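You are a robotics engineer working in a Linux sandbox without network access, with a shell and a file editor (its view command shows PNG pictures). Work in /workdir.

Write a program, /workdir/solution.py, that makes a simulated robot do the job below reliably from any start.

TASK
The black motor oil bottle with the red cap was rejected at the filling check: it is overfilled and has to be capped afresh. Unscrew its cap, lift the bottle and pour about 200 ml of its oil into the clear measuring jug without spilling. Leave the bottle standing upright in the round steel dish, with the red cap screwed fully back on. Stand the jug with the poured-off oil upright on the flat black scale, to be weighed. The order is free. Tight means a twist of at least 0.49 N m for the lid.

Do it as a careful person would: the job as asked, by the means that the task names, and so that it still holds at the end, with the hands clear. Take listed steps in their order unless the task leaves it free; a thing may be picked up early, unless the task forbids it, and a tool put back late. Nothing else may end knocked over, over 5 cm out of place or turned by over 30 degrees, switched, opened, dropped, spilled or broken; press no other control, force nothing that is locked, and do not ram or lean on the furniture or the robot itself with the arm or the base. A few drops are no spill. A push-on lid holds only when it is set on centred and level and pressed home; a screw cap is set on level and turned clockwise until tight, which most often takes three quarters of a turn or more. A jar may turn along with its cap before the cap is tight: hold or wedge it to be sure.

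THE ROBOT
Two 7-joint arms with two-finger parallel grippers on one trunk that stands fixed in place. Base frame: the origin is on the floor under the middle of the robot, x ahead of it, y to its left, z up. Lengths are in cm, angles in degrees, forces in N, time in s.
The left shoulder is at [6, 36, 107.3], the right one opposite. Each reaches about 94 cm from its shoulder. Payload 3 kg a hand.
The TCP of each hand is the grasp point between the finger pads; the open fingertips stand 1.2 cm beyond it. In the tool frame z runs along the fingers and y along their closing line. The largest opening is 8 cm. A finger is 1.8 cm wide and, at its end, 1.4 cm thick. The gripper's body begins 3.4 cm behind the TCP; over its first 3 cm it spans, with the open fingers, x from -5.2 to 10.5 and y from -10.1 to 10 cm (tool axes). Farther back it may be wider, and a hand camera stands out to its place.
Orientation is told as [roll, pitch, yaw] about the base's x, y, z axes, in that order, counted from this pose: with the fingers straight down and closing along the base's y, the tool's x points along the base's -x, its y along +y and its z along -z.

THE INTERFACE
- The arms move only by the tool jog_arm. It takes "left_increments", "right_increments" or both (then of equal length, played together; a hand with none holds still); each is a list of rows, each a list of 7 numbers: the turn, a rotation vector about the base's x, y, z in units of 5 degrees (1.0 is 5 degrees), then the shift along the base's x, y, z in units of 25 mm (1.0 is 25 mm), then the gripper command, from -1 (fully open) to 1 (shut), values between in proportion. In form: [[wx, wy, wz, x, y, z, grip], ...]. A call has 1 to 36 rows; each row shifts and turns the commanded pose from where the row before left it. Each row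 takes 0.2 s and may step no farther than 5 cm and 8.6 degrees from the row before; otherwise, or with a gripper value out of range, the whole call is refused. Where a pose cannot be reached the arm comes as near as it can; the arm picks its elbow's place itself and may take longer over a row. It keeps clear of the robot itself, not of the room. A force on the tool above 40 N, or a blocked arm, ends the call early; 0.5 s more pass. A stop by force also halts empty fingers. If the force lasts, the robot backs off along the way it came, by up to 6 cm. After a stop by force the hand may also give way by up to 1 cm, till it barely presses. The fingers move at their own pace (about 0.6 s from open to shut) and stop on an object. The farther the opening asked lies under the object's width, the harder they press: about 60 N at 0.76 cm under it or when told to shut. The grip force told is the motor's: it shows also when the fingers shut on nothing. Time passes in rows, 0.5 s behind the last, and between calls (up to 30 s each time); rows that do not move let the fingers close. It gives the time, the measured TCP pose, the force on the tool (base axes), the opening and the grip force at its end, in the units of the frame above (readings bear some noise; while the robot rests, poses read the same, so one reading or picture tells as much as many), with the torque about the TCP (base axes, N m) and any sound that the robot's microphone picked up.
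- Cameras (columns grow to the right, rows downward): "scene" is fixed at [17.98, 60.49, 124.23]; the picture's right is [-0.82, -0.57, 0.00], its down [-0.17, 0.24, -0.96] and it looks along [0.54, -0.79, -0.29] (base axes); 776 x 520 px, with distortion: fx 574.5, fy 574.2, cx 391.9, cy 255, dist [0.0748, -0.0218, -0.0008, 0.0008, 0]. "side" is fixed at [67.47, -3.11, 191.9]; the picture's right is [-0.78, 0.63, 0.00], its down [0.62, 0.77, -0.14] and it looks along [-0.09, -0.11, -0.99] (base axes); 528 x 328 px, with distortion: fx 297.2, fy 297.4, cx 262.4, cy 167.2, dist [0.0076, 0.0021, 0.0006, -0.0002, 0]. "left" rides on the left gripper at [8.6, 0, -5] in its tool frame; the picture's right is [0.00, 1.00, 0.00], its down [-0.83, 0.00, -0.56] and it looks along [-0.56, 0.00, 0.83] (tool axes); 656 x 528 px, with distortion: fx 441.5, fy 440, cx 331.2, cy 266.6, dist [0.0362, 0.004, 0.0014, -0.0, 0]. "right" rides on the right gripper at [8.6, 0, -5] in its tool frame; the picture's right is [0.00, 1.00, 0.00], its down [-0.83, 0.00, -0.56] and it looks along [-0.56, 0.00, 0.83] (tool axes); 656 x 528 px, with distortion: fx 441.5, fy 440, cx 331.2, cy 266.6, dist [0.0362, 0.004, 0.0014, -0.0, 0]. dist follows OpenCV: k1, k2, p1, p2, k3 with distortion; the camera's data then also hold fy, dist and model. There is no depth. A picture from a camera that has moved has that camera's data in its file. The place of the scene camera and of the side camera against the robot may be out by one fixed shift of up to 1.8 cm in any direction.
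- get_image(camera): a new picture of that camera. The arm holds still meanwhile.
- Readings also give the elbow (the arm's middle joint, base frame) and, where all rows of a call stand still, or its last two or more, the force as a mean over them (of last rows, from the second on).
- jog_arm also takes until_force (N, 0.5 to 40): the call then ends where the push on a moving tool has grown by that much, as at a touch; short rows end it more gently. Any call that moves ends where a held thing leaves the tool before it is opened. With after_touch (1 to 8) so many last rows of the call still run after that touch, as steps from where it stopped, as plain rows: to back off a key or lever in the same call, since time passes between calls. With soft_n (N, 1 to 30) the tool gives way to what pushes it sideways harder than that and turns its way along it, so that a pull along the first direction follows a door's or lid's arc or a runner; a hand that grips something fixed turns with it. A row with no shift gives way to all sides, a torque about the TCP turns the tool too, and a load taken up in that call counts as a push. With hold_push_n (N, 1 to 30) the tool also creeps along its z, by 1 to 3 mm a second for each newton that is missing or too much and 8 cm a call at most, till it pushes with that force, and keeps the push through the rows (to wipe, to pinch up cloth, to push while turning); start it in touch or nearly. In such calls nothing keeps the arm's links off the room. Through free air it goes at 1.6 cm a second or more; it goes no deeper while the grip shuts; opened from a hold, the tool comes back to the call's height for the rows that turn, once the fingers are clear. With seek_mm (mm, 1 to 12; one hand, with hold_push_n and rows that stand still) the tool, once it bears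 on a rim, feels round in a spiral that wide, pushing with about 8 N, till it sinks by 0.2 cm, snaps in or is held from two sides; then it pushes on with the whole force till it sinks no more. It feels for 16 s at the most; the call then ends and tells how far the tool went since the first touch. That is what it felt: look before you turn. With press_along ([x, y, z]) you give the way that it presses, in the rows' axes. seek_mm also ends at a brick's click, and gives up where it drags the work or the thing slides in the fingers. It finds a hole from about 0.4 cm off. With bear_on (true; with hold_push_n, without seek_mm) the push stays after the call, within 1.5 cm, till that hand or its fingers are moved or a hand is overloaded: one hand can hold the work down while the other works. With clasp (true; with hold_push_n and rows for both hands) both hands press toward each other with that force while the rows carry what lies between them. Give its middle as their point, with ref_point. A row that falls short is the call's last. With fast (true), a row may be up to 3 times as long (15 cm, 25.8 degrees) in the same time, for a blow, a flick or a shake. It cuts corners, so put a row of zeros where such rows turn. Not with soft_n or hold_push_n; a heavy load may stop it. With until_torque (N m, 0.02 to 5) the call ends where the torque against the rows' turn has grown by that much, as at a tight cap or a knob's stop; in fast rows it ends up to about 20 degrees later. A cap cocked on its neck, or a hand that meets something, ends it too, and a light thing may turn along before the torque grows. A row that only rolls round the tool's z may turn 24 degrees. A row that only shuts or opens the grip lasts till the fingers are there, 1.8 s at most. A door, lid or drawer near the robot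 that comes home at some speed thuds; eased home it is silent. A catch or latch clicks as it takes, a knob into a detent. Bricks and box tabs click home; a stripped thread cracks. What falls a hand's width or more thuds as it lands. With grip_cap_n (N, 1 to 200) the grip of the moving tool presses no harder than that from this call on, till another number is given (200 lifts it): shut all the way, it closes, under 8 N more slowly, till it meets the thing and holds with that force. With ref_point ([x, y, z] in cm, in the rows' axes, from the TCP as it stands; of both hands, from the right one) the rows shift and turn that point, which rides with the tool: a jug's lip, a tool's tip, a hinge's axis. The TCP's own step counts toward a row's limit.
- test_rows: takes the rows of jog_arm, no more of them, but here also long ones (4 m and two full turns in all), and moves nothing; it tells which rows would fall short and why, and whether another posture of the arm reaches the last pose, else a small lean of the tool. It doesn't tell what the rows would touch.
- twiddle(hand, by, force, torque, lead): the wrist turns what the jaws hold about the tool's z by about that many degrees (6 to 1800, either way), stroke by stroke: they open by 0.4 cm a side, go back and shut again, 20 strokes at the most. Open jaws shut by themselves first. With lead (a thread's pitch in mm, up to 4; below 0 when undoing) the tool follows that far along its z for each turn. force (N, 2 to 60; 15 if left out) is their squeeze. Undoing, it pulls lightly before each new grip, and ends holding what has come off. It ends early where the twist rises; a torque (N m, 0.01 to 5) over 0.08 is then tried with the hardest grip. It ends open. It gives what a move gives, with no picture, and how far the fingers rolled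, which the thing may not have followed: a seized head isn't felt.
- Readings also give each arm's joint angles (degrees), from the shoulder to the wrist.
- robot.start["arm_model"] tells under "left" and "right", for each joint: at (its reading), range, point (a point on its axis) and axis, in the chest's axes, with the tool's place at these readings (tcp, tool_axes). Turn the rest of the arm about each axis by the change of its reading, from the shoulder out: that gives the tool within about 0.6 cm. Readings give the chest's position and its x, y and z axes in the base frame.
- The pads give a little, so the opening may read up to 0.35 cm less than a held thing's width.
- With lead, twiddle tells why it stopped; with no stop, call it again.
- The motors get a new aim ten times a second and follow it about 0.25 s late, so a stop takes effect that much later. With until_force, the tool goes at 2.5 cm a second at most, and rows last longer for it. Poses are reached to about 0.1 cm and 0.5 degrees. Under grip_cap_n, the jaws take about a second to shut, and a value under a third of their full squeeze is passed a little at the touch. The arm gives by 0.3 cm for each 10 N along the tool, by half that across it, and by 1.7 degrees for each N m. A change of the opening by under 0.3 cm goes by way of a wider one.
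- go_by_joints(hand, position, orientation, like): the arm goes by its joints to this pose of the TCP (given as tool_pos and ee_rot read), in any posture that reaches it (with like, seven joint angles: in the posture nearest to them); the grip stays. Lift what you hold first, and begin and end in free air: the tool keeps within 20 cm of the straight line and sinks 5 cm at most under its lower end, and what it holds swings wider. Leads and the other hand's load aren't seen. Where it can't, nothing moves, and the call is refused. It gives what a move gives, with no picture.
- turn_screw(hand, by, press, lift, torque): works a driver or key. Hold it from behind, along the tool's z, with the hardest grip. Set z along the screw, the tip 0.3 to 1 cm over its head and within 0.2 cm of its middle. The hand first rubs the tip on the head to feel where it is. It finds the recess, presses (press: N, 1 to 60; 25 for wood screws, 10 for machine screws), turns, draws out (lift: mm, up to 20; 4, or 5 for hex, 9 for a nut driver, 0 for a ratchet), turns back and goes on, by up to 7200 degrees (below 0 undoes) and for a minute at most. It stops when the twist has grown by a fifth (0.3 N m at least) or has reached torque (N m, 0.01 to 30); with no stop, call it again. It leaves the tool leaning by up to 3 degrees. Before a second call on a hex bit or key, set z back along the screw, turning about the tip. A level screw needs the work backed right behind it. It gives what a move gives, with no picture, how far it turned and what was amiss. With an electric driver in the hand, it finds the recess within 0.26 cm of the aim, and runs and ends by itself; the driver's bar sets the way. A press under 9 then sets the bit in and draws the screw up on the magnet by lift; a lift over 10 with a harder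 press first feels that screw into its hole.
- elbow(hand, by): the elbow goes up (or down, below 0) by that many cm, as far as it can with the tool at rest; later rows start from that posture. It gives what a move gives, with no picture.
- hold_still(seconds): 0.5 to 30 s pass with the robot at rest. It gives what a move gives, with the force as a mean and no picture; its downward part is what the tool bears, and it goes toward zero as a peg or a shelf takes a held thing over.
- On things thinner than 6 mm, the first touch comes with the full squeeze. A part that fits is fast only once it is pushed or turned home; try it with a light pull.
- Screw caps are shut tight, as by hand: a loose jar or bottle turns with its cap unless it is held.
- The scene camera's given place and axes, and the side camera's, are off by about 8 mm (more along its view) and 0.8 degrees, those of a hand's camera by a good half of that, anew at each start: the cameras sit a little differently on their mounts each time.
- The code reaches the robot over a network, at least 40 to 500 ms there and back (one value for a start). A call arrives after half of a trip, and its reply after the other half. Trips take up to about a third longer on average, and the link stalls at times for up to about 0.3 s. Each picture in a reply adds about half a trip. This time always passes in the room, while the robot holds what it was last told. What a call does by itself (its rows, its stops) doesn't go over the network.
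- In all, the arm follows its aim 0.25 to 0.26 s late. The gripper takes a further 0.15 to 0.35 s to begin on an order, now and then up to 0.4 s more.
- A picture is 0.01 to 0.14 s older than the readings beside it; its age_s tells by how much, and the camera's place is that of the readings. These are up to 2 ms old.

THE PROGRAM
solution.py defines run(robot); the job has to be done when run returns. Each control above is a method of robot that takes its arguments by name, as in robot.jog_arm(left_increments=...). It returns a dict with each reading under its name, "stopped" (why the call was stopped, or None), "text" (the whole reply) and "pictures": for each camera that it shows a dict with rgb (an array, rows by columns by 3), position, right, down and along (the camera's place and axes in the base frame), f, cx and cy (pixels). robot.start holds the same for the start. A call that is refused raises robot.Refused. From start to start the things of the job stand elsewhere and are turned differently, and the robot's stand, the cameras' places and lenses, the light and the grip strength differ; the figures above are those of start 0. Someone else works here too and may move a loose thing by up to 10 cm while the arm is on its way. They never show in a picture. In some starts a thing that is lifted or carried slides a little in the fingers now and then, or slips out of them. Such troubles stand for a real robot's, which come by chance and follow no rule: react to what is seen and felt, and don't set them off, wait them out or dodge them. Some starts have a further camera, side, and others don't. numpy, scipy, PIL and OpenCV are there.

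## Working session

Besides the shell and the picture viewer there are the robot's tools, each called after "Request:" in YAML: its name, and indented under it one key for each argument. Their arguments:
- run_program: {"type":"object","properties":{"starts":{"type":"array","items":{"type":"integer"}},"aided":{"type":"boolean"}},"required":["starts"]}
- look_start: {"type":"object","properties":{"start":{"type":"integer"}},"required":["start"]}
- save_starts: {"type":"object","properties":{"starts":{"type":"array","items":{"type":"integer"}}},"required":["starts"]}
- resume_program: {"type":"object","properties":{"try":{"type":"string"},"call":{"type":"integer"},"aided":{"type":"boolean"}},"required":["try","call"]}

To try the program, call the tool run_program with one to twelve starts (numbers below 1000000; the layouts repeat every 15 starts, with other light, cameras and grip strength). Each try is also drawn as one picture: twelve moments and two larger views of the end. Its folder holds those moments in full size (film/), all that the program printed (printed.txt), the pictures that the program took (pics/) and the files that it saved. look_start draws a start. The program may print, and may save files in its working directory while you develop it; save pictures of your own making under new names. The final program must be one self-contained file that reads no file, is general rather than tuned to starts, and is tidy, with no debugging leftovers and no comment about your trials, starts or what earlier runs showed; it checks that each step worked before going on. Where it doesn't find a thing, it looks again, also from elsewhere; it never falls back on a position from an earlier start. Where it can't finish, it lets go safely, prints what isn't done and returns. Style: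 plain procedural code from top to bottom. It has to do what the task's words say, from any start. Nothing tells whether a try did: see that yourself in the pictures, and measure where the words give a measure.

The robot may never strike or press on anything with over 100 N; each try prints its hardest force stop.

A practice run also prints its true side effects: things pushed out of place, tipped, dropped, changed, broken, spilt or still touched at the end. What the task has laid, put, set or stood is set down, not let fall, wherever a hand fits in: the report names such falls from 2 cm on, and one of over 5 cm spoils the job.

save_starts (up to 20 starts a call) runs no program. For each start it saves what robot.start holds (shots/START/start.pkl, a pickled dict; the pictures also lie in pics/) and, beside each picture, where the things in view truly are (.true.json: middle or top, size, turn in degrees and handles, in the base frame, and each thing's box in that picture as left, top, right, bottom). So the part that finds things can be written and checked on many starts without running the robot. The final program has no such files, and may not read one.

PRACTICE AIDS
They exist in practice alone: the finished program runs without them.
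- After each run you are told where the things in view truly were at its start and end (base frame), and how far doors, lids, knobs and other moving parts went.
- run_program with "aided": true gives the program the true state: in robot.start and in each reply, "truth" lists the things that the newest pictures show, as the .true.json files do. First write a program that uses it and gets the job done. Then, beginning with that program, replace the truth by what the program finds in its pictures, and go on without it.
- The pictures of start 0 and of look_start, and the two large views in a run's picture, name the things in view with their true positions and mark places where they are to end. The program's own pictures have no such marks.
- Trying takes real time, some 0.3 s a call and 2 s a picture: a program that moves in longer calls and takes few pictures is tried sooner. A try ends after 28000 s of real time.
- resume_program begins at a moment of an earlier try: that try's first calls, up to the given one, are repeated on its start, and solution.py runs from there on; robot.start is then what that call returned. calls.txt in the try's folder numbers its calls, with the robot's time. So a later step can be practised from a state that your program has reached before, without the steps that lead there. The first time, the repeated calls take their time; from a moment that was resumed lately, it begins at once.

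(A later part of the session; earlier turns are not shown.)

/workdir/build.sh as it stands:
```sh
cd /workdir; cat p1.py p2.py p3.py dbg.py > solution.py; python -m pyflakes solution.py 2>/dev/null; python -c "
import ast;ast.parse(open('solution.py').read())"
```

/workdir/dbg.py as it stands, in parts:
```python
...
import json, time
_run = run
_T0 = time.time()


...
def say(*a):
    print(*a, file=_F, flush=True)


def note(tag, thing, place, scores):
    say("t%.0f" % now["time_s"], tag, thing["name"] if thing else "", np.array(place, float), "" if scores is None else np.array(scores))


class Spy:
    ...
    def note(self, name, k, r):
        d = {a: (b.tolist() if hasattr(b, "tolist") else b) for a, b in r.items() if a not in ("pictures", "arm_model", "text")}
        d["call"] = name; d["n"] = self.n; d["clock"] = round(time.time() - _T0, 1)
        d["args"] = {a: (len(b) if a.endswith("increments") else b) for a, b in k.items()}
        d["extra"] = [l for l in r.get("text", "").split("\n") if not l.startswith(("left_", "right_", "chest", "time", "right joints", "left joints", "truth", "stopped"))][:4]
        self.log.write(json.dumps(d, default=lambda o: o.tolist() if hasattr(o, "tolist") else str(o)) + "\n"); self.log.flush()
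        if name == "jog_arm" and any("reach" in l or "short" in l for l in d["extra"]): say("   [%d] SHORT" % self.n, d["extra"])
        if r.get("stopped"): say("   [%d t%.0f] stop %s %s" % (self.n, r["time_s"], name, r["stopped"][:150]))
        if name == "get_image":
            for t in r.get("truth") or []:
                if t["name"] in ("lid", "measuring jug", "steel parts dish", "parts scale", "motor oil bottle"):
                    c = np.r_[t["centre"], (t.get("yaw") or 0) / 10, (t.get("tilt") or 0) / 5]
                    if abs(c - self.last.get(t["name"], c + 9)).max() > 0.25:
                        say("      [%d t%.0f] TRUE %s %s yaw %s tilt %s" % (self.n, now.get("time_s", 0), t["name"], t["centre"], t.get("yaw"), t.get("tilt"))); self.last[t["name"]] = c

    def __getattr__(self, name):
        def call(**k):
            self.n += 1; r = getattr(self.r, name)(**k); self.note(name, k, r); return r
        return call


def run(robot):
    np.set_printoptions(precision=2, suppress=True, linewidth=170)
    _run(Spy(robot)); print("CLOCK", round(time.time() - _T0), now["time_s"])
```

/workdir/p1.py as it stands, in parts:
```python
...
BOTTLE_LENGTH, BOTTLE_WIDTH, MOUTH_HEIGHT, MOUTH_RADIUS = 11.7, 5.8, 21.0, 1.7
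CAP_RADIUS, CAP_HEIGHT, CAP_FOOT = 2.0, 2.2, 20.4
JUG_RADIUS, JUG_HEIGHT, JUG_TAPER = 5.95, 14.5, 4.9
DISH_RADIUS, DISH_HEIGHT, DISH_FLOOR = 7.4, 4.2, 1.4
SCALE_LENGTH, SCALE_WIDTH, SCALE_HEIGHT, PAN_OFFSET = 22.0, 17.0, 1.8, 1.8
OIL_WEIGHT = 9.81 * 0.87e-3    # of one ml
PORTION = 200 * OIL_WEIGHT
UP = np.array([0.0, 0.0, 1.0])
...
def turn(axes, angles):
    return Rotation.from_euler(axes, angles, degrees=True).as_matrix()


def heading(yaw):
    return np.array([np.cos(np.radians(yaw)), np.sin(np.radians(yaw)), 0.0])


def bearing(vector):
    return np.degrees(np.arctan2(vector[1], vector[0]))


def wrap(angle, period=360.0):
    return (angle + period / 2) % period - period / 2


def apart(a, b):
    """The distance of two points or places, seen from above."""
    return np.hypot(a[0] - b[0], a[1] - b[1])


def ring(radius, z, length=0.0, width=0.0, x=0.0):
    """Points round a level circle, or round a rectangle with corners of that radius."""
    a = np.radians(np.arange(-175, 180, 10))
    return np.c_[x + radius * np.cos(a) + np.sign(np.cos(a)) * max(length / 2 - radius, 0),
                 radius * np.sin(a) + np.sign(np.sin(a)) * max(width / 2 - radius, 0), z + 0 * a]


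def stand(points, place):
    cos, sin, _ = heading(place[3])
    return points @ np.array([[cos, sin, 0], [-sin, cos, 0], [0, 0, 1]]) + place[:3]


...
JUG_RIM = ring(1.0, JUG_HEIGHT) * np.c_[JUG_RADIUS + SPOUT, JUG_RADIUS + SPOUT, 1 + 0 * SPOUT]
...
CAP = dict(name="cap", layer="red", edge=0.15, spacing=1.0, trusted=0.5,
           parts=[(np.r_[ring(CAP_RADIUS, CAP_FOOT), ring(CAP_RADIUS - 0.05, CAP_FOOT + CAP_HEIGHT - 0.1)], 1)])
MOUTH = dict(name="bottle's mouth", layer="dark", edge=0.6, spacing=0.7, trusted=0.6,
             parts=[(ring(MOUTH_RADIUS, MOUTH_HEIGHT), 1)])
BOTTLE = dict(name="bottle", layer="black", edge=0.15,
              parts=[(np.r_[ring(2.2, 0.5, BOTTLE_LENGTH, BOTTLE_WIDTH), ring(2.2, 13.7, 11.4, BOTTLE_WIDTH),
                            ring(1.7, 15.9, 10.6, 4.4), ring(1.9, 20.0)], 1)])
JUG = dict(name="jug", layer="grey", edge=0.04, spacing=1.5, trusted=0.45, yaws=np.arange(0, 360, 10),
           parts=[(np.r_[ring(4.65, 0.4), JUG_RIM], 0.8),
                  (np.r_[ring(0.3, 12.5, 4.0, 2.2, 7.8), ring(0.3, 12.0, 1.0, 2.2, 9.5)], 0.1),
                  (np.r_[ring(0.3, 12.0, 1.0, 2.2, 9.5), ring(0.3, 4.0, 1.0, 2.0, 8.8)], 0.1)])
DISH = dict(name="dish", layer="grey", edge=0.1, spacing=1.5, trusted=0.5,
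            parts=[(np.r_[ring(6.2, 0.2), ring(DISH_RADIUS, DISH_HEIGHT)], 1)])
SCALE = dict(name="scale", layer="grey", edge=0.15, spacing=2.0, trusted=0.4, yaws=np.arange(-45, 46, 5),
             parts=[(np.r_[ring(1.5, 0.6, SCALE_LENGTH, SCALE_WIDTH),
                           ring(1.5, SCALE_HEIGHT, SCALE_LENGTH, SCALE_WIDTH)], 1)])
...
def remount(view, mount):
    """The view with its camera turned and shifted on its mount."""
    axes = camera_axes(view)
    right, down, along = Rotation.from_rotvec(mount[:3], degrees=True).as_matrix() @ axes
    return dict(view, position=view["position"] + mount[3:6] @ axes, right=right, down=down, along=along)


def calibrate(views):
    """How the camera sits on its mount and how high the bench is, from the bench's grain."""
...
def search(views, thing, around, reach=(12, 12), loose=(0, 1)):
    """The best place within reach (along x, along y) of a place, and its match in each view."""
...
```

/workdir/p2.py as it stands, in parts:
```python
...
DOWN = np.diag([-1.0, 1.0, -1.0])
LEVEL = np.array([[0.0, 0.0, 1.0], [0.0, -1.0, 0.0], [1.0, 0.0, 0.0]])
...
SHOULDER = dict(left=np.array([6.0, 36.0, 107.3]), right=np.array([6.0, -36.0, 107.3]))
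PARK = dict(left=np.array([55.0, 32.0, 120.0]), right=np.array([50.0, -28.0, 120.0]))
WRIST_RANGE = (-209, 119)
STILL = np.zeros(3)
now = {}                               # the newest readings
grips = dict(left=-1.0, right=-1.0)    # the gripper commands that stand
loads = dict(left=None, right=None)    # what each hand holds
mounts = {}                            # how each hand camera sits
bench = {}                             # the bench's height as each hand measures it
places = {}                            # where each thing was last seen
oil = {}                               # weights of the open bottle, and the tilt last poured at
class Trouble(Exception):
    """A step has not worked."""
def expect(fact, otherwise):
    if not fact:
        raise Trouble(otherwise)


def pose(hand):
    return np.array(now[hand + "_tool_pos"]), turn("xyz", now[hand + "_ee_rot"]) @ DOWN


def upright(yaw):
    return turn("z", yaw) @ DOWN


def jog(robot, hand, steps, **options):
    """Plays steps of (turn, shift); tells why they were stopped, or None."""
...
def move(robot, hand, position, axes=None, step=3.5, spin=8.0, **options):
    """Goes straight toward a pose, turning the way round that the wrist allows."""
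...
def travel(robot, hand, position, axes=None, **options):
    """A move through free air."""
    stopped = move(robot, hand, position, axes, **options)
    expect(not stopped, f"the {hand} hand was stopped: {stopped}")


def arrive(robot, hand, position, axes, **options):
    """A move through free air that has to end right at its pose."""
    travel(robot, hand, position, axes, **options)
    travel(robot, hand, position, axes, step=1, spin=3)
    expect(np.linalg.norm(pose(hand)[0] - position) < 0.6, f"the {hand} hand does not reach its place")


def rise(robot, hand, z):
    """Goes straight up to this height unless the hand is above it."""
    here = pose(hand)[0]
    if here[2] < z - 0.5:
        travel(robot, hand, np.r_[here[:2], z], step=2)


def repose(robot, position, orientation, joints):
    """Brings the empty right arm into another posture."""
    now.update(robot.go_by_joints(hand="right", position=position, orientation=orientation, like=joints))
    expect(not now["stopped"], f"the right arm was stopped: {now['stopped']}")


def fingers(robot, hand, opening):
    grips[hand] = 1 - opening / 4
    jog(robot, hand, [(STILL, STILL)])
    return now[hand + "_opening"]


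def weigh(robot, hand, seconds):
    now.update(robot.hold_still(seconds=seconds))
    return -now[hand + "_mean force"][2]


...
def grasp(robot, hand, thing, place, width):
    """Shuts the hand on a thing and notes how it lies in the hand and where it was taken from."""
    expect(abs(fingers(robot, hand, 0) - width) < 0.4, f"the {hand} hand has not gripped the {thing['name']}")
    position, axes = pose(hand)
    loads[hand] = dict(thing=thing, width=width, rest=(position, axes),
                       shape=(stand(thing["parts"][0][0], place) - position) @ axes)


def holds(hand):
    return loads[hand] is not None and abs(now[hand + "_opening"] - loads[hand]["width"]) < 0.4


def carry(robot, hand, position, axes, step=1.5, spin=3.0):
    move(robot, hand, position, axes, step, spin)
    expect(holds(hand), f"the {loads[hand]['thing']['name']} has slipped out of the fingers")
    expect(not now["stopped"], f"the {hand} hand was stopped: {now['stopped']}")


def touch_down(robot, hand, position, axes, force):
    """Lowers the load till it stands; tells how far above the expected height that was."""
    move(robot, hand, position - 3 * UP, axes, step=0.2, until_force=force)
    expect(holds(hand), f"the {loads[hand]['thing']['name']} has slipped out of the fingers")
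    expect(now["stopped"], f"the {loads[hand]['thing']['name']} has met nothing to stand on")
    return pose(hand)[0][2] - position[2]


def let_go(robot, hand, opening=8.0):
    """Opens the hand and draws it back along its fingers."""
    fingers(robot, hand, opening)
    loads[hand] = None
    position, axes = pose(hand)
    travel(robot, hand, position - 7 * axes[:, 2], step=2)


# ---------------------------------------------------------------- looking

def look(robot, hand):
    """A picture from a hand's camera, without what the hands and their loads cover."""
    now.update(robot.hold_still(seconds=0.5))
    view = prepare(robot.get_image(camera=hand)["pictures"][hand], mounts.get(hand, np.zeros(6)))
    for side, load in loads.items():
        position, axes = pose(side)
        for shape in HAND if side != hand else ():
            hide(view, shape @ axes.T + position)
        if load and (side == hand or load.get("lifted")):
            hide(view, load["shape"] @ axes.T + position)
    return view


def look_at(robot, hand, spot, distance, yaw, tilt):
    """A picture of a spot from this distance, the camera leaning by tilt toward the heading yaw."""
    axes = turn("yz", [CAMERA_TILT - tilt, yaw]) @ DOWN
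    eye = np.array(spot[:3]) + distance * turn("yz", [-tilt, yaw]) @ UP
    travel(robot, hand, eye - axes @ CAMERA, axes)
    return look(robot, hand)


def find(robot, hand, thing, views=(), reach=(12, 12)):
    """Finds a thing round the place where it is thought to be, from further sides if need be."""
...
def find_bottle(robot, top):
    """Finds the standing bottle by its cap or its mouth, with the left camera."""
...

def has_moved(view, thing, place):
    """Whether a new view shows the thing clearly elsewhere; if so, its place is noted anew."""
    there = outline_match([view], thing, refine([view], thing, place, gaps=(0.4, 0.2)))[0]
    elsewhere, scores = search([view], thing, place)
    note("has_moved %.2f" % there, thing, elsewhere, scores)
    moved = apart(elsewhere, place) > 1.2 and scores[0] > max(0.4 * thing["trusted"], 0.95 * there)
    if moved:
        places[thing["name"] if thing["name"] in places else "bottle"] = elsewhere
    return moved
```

```bash
cd /workdir; cp p3.py v/p3_010.py; python - <<'E'
import re
p=open('p1.py').read()
p=p.replace("np.r_[ring(4.65, 0.4), JUG_RIM]","np.r_[ring(4.65, 0.0), JUG_RIM]")
open('p1.py','w').write(p)

p=open('p2.py').read()
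p=p.replace('''def has_moved(view, thing, place):''','''def has_moved(view, thing, place, slack=1.0):''').replace("apart(elsewhere, place) > 1.2 and","apart(elsewhere, place) > slack and")
p=p.replace('''    loads[hand] = dict(thing=thing, width=width, rest=(position, axes),
''','''    loads[hand] = dict(thing=thing, width=width, rest=(position, axes), lifted=False,
''').replace('load.get("lifted")','load["lifted"]')
p=p.replace('''def touch_down(robot, hand, position, axes, force):
    """Lowers the load till it stands; tells how far above the expected height that was."""
    move(robot, hand, position - 3 * UP, axes, step=0.2, until_force=force)
    expect(holds(hand), f"the {loads[hand]['thing']['name']} has slipped out of the fingers")
    expect(now["stopped"], f"the {loads[hand]['thing']['name']} has met nothing to stand on")
    return pose(hand)[0][2] - position[2]
''','''def lift(robot, hand, height, weight):
    """Takes up the load, makes sure that the hand bears it, and raises it to its carrying height."""
    position, axes = pose(hand)
    loads[hand].update(lifted=True, clear=position[2] + height, weight=weight)
    carry(robot, hand, position + 1.5 * UP, axes, step=0.5)
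    expect(weigh(robot, hand, 1) > weight / 2, f"the {loads[hand]['thing']['name']} has not come up with the hand")
    carry(robot, hand, position + height * UP, axes)


def bring(robot, hand, position, axes):
    """Carries the load at its carrying height to above this pose."""
    here, facing = pose(hand)
    clear = loads[hand]["clear"]
    if here[2] < clear - 1:
        carry(robot, hand, np.r_[here[:2], clear], facing)
    carry(robot, hand, np.r_[position[:2], clear], axes)


def set_down(robot, hand, position, axes):
    """Lowers the load till it stands; tells how far above the expected height that was."""
    load = loads[hand]
    if pose(hand)[0][2] > position[2] + 3.5:
        carry(robot, hand, position + 3 * UP, axes)
    move(robot, hand, position - 3 * UP, axes, step=0.2, until_force=0.75 * load["weight"])
    expect(holds(hand), f"the {load['thing']['name']} has slipped out of the fingers")
    expect(now["stopped"], f"the {load['thing']['name']} has met nothing to stand on")
    return pose(hand)[0][2] - position[2]
''')
p=p.replace('''    travel(robot, hand, position - 7 * axes[:, 2], step=2)
''','''    travel(robot, hand, position - 7 * axes[:, 2], step=2)


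def withdraw(robot, hand):
    """Takes the hand up and away from the things on the bench."""
    position, axes = pose(hand)
    level = hand == "right" and axes[2, 2] > -0.5
    if level and position[2] < 105:
        travel(robot, hand, position - 10 * axes[:, 2])
    rise(robot, hand, 114)
    if level:
        repose(robot, list(PARK[hand]), [0, 0, 0], [3, -10, 5, 110, 2, 80, 7])
    else:
        travel(robot, hand, PARK[hand], DOWN)
''')
open('p2.py','w').write(p)
E
cat > p3.py <<'E'


# ---------------------------------------------------------------- the survey

# Spot, distance, yaw and tilt of the pictures that each hand takes of its half of the bench.
SURVEY = dict(
    right=[((74, -36, 80), 52, -45, 24), ((73, -32, 80), 52, 10, 20), ((74, -22, 80), 52, 60, 22),
           ((70, -30, 80), 50, 120, 14), ((68, -34, 80), 50, 175, 8)],
    left=[((74, 38, 80), 52, 45, 24), ((73, 26, 80), 52, -10, 20), ((76, 4, 80), 56, -60, 26),
          ((66, 8, 80), 52, -120, 12), ((68, 24, 80), 52, -175, 8)])


def survey(robot):
    """Calibrates both hand cameras and finds the jug, the dish, the scale and the bottle."""
    mounts.clear()
    for hand, stands in SURVEY.items():
        views = [look_at(robot, hand, *where) for where in stands]
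        mounts[hand], bench[hand], matches = calibrate(views)
        expect(matches > 150, f"the {hand} camera shows too little of the bench")
        views = [remount(view, mounts[hand]) for view in views]
        middle = np.r_[np.mean([where[0] for where in stands], axis=0), 0]
        if hand == "right":
            places["jug"] = middle
            find(robot, hand, JUG, views, (20, 34))
            travel(robot, hand, PARK[hand], DOWN)
        else:
            places["dish"], places["scale"] = middle + [0, 12, 0, 0], middle - [0, 15, 0, 0]
            find(robot, hand, DISH, views, (20, 34))
            scale = find(robot, hand, SCALE, views, (18, 22))
            places["bottle"] = search(views, CAP, scale + [0, 0, SCALE_HEIGHT, 0], (22, 22))[0]


# ---------------------------------------------------------------- the bottle in the right hand

HOLD_HEIGHT, HOLD_SHORT = 10.0, 2.9    # the grip: above the bottle's foot, short of its middle
CAP_HOLD = CAP_FOOT + CAP_HEIGHT / 2 + 0.1
CAP_REACH = 74.0                       # how far from its shoulder the left hand can work a cap


def side_hold(bottle):
    axes = turn("z", bottle[3]) @ LEVEL
    return bottle[:3] + HOLD_HEIGHT * UP - HOLD_SHORT * axes[:, 2], axes


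def take_bottle(robot, top):
    """Grips the standing bottle by its body, from the side."""
    bottle = find_bottle(robot, top)
    hold, axes = side_hold(bottle)
    if pose("right")[1][2, 2] < -0.5:
        repose(robot, [48, -15, 114], [0, 90, 180], [64, 26, -14, 131, -125, 71, -15])
    if np.linalg.norm(pose("right")[0] - hold) > 10:
        travel(robot, "right", np.r_[(hold - 16 * axes[:, 2])[:2], pose("right")[0][2]], axes)
        travel(robot, "right", hold - 16 * axes[:, 2], axes)
    arrive(robot, "right", hold - 6.5 * axes[:, 2], axes)
    expect(not has_moved(look(robot, "left"), top, bottle), "the bottle has been moved")
    travel(robot, "right", hold, axes, step=1, until_force=6)
    expect(not has_moved(look(robot, "left"), top, bottle), "the bottle has been moved")
    grasp(robot, "right", BOTTLE, bottle, BOTTLE_WIDTH - 0.2)


def pan():
    scale = places["scale"]
    return scale[:3] + PAN_OFFSET * heading(scale[3]) + SCALE_HEIGHT * UP


def stand_bottle(robot):
    """Stands the bottle on the scale, where the left hand reaches its cap, and keeps hold of it."""
    toward = heading(bearing(SHOULDER["left"] - pan()))
    place = np.r_[pan() + toward * np.clip(apart(pan(), SHOULDER["left"]) - CAP_REACH, 0, 6), 0]
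    bring(robot, "right", *side_hold(place))
    note("stand", None, [set_down(robot, "right", *side_hold(place))], None)
    loads["right"].update(rest=pose("right"), lifted=False)
    places["bottle"] = place


def sight_top(robot, top):
    """Looks closely, from two sides, at the cap or mouth of the bottle that the right hand holds."""
    guess = places["bottle"]
    for distance, yaws in ((17, (-105, -60)), (26, (-90, -45))):
        views = [look_at(robot, "left", guess[:3] + 21 * UP, distance, guess[3] + yaw, 40) for yaw in yaws]
        place, scores = search(views, top, guess, (3, 3), loose=(0, 1, 2))
        note("sight", top, place, scores)
        if scores.min() > top["trusted"] and abs(place[2] - guess[2]) < 1:
            places["bottle"] = place
            return place
    raise Trouble(f"the {top['name']} is not to be seen")


def take_cap(robot, place, yaw):
    """Grips the cap from above; the place is that of a bottle under it."""
    hold, axes = place[:3] + CAP_HOLD * UP, upright(yaw)
    arrive(robot, "left", hold + 3 * UP, axes)
    expect(not has_moved(look(robot, "left"), CAP, place), "the cap has been moved")
    travel(robot, "left", hold, axes, step=0.6, until_force=6)
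    grasp(robot, "left", CAP, place, 2 * CAP_RADIUS - 0.15)


def unscrew(robot):
    take_bottle(robot, CAP)
    if apart(places["bottle"], SHOULDER["left"]) > CAP_REACH + 0.7:
        lift(robot, "right", 1.5 + pan()[2] - places["bottle"][2], 8)
        stand_bottle(robot)
    take_cap(robot, sight_top(robot, CAP), 0)
    for _ in range(3):
        now.update(robot.twiddle(hand="left", by=-540, force=40, torque=2, lead=-3))
        if "come off" in str(now["stopped"]):
            break
    expect(holds("left"), "the cap has not come off")
    travel(robot, "left", pose("left")[0] + 3 * UP, step=0.5, until_force=8)
    loads["left"].update(lifted=True, rest=None)


# ---------------------------------------------------------------- pouring

LIP = np.array([11.7, 1.6, 2.95])    # the bottle's lower lip in the right tool's axes
DRY_TILT = 55                        # nothing runs out up to this tilt
YIELD = 0.42                         # N of oil that run out for each further degree


def tip(robot, tilt, height=None):
    """Tips the bottle with its lip over the jug, and lower the more it is tipped."""
    jug = places["jug"]
    yaw = bearing(jug[:3] - SHOULDER["right"]) - 33
    axes = turn("xz", [tilt, yaw]) @ LEVEL
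    height = height or np.interp(tilt, [DRY_TILT, 68, 74], [19, 15, 6])
    lip = jug[:3] + (JUG_HEIGHT + height) * UP + 2.4 * heading(yaw + 90) - 1.2 * heading(yaw)
    carry(robot, "right", lip - axes @ LIP, axes)


def aim(robot):
    """Brings the lip down over the jug, with the left camera watching where the jug stands."""
    for _ in range(4):
        jug = places["jug"]
        tip(robot, DRY_TILT)
        if "full" not in oil:
            oil["full"] = weigh(robot, "right", 25)
        watch = look_at(robot, "left", jug[:3] + 5 * UP, 47, bearing(jug[:2] - [68, 30]), 74)
        if not has_moved(watch, JUG, jug, slack=2):
            tip(robot, 68)
            tip(robot, 73)
            if not has_moved(look(robot, "left"), JUG, jug, slack=2):
                return
            position, axes = pose("right")
            carry(robot, "right", position + 10 * UP, axes)
        withdraw(robot, "left")
    raise Trouble("the jug does not stay in its place")


def run_oil(robot, poured):
    """Tips on in small steps until the wrist tells that the portion has nearly run out."""
    tilt = oil.get("tilt", 74.0)
    while poured < PORTION - 0.1:
        expect(tilt < 100, "no more oil runs out of the bottle")
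        tip(robot, tilt)
        oil["tilt"] = tilt
        poured = oil["full"] - weigh(robot, "right", 3 if poured < 0.25 else 5)
        expect(holds("right"), "the bottle has slipped out of the fingers")
        note("pour", None, [tilt, poured], None)
        tilt += 1.0 if poured < 0.25 else np.clip(0.25 * (PORTION - poured) / YIELD, 0.15, 0.5)


def pour(robot):
    """Pours off the portion, and stands the bottle back on the scale."""
    if not holds("right"):
        take_bottle(robot, MOUTH)
    withdraw(robot, "left")
    lift(robot, "right", 18, 7)
    poured = oil["full"] - weigh(robot, "right", 20) if "full" in oil else 0
    for _ in range(4):
        if poured > PORTION - 0.12:
            break
        aim(robot)
        run_oil(robot, poured)
        tip(robot, 72, 7)
        weigh(robot, "right", 1.5)
        tip(robot, 68)
        tip(robot, DRY_TILT)
        poured = oil["full"] - weigh(robot, "right", 20)
        note("poured", None, [oil["full"], poured, poured / OIL_WEIGHT], None)
    oil["poured"] = poured
    withdraw(robot, "left")
    find(robot, "left", SCALE, [look_at(robot, "left", places["scale"][:3], 52, -75, 38)])
    withdraw(robot, "left")
    stand_bottle(robot)
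    let_go(robot, "right")


# ---------------------------------------------------------------- capping

TIGHT = 0.7    # N m


def wrist_room():
    """How far the left hand can still turn clockwise."""
    return now["left_joint angles"][6] - WRIST_RANGE[0]


def recap(robot):
    expect(holds("left"), "the cap has slipped out of the fingers")
    take_bottle(robot, MOUTH)
    seat = sight_top(robot, MOUTH)[:3] + CAP_HOLD * UP
    axes = upright(bearing(seat - SHOULDER["left"]) + 105)
    arrive(robot, "left", seat + 3.5 * UP, axes)
    move(robot, "left", seat - UP, axes, step=0.2, until_force=4)
    note("touch", None, pose("left")[0] - seat, None)
    jog(robot, "left", [(STILL, STILL)] * 5, hold_push_n=8, seek_mm=5)
    note("seek", None, pose("left")[0] - seat, None)
    expect(pose("left")[0][2] < seat[2] + 0.9, "the cap has not slid over the neck")
    turned = 0
    for _ in range(4):
        room = wrist_room()
        stopped = jog(robot, "left", [(-8.5 * UP, STILL)] * int((room - 30) / 8.5), hold_push_n=5, until_torque=0.2)
        turned += room - wrist_room()
        if stopped:
            break
        fingers(robot, "left", 6)
        jog(robot, "left", [(8 * UP, STILL)] * 25)
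        fingers(robot, "left", 0)
    twists = [0, 0]
    while np.mean(twists[-2:]) < TIGHT and wrist_room() > 3 and len(twists) < 45:
        jog(robot, "left", [(-(2 if twists[-1] < 0.5 else 1) * UP, STILL)])
        twists.append(abs(now["left_moment"][2]))
    note("tight", None, [turned, *(pose("left")[0] - seat), len(twists), *twists[-3:]], None)
    expect(np.mean(twists[-2:]) > TIGHT - 0.1, "the cap has not come tight")
    jog(robot, "left", [(2 * UP, STILL)] * 2)
    let_go(robot, "left")
    let_go(robot, "right")
    withdraw(robot, "right")


# ---------------------------------------------------------------- putting away

def bottle_to_dish(robot):
    """Carries the capped bottle by its cap into the dish."""
    rise(robot, "left", 114)
    find(robot, "left", DISH)
    bottle = find_bottle(robot, CAP)
    take_cap(robot, bottle, bottle[3] - 90)
    position, axes = pose("left")
    loads["left"].update(thing=BOTTLE, shape=(stand(BOTTLE["parts"][0][0], bottle) - position) @ axes)
    lift(robot, "left", bench["left"] + DISH_HEIGHT + 1.3 - bottle[2], 6.4)
    for _ in range(3):
        dish = places["dish"]
        floor = dish[:3] + (DISH_FLOOR + position[2] - bottle[2]) * UP
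        bring(robot, "left", floor, axes)
        if not has_moved(look(robot, "left"), DISH, dish):
            break
    high = set_down(robot, "left", floor, axes)
    note("dish down", None, [high], None)
    expect(high < 0.8, "the bottle has come down on the dish's side")
    places["bottle"] = np.r_[dish[:2], dish[2] + DISH_FLOOR, bottle[3]]
    let_go(robot, "left")
    expect(apart(find_bottle(robot, CAP), dish) < 2, "the bottle does not stand in the dish")
    withdraw(robot, "left")


def rim_hold(foot, side):
    """The pose that pinches the jug's wall on the side with this bearing."""
    return (foot[:3] + (JUG_RADIUS - 0.2) * heading(side) + (JUG_HEIGHT - 1.5) * UP,
            turn("xz", [-JUG_TAPER, side - 90]) @ DOWN)


def jug_to_scale(robot):
    """Carries the jug by its rim onto the scale."""
    find(robot, "right", JUG)
    jug = find(robot, "right", JUG, [look_at(robot, "right", places["jug"][:3] + 7 * UP, 38, 70, 16)])
    side = min((wrap(jug[3] + d - 150) + 150 for d in (*range(60, 121, 5), *range(240, 301, 5))),
               key=lambda side: abs(side - 150))
    hold, axes = rim_hold(jug, side)
    grips["right"] = 0.1
    arrive(robot, "right", hold - 6 * axes[:, 2], axes)
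    expect(not has_moved(look(robot, "right"), JUG, jug), "the jug has been moved")
    travel(robot, "right", hold, axes, step=0.5, until_force=4)
    grasp(robot, "right", JUG, jug, 0.5)
    lift(robot, "right", SCALE_HEIGHT + 1.7, 3.3)
    for _ in range(3):
        hold, axes = rim_hold(pan(), 205)
        bring(robot, "right", hold, axes)
        if not has_moved(look_at(robot, "left", places["scale"][:3], 52, -75, 38), SCALE, places["scale"]):
            break
    high = set_down(robot, "right", hold, axes)
    note("jug down", None, [high], None)
    let_go(robot, "right", 3.6)
    withdraw(robot, "right")
    withdraw(robot, "left")


# ---------------------------------------------------------------- the job

def recover(robot):
    """Stands back what is still carried and takes the hands away; a loose cap stays in its hand."""
    for hand in ("left", "right"):
        load = loads[hand]
        if not holds(hand) or load["rest"]:
            if holds(hand) and load["lifted"]:
                bring(robot, hand, *load["rest"])
                set_down(robot, hand, *load["rest"])
            if load or pose(hand)[0][2] < 110:
                let_go(robot, hand, 3.6 if hand == "right" and pose(hand)[1][2, 2] < -0.5 else 8)
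            grips[hand] = -1.0
        withdraw(robot, hand)


STEPS = ((survey, "find the things"), (unscrew, "unscrew the cap"), (pour, "pour 200 ml into the jug"),
         (recap, "screw the cap back on"), (bottle_to_dish, "stand the bottle in the dish"),
         (jug_to_scale, "stand the jug on the scale"))


def run(robot):
    now.update(robot.start)
    for number, (step, words) in enumerate(STEPS):
        for _ in range(4):
            try:
                step(robot)
                break
            except (Trouble, robot.Refused) as trouble:
                print(f"Trying to {words}: {trouble}.")
                note("TROUBLE " + str(trouble), None, [], None)
            for _ in range(3):
                try:
                    recover(robot)
                    break
                except (Trouble, robot.Refused) as trouble:
                    print(f"Drawing back: {trouble}.")
        else:
            print(f"Not done: {', '.join(words for _, words in STEPS[number:])}.")
            return
    print(f"Done: about {oil['poured'] / OIL_WEIGHT:.0f} ml poured.")
E
python - <<'E'
p=open('/workdir/dbg.py').read()
a=p.index('        if name == "get_image":'); b=p.index('    def __getattr__')
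p=p[:a]+'''        if r.get("sound") or any("sound" in l or "heard" in l for l in d["extra"]): say("   [%d] SOUND" % self.n, r.get("sound"), d["extra"])
        if "left_tool_pos" not in r: return
        for t in r.get("truth") or []:
            if t["name"] in ("lid", "measuring jug", "steel parts dish", "parts scale", "motor oil bottle"):
                by = {"lid": [("left", "cap"), ("left", "bottle"), ("right", "bottle")], "measuring jug": [("right", "jug")], "motor oil bottle": [("right", "bottle"), ("left", "bottle")]}.get(t["name"], [])
                hs = [h for h, n in by if loads[h] and loads[h]["thing"]["name"] == n]
                c = np.array(t["centre"], float); frame = "world"
                if hs:
                    frame = hs[0]; c = (c - r[frame + "_tool_pos"]) @ (turn("xyz", r[frame + "_ee_rot"]) @ DOWN)
                old = self.last.get(t["name"])
                if old is None or old[0] != frame or abs(c - old[1]).max() > 0.3:
                    say("      [%d t%.0f] %s %s %s %s yaw %s tilt %s" % (self.n, r["time_s"], "MOVED" if old and old[0] == frame else "true", t["name"], frame, c, t.get("yaw"), t.get("tilt")), (c - old[1]) if old and old[0] == frame else "")
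                    self.last[t["name"]] = (frame, c)

'''+p[b:]
p=p.replace('''def run(robot):
    np.set''','''def run(robot):
    if QUICK:
        globals()["run_oil"] = lambda robot, poured: globals().update(PORTION=-1)
        _w = weigh; globals()["weigh"] = lambda robot, hand, seconds: _w(robot, hand, min(seconds, 3))
    np.set''').replace("_run = run\n","_run = run\nQUICK = True\n")
open('/workdir/dbg.py','w').write(p)
E
sh build.sh; cat mock.py | head -50
```

```text
import pickle,numpy as np,json,glob
from scipy.spatial.transform import Rotation as Rot
class Mock:
    class Refused(Exception): pass
    def __init__(s,n=0):
        s.start=pickle.load(open(f'/workdir/shots/{n}/start.pkl','rb')); T={}
        for f in glob.glob(f'/workdir/shots/{n}/pics/*.true.json'):
            for t in json.load(open(f))['things']: T[t['name']]=t
        s.start['truth']=list(T.values()); s.s={k:v for k,v in s.start.items() if k not in('pictures','truth','arm_model')}
    def jog_arm(s,**k):
        for h in('left','right'):
            for r in k.get(h+'_increments',[]):
                json.dumps(r); assert np.linalg.norm(r[:3])*5<=8.6 and np.linalg.norm(r[3:6])*2.5<=5 and abs(r[6])<=1,r
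                s.s[h+'_tool_pos']=list(np.array(s.s[h+'_tool_pos'])+2.5*np.array(r[3:6]))
                s.s[h+'_ee_rot']=list((Rot.from_rotvec(5*np.array(r[:3]),degrees=True)*Rot.from_euler('xyz',s.s[h+'_ee_rot'],degrees=True)).as_euler('xyz',degrees=True))
        return dict(s.s)
    def hold_still(s,seconds): return dict(s.s)
    def go_by_joints(s,hand,position,orientation,like=None):
        json.dumps([position,orientation,like]); s.s[hand+'_tool_pos']=position; s.s[hand+'_ee_rot']=orientation; return dict(s.s)
    def get_image(s,camera): return dict(pictures={camera:s.start['pictures'][camera]},truth=s.start['truth'],text='',stopped=None)
```

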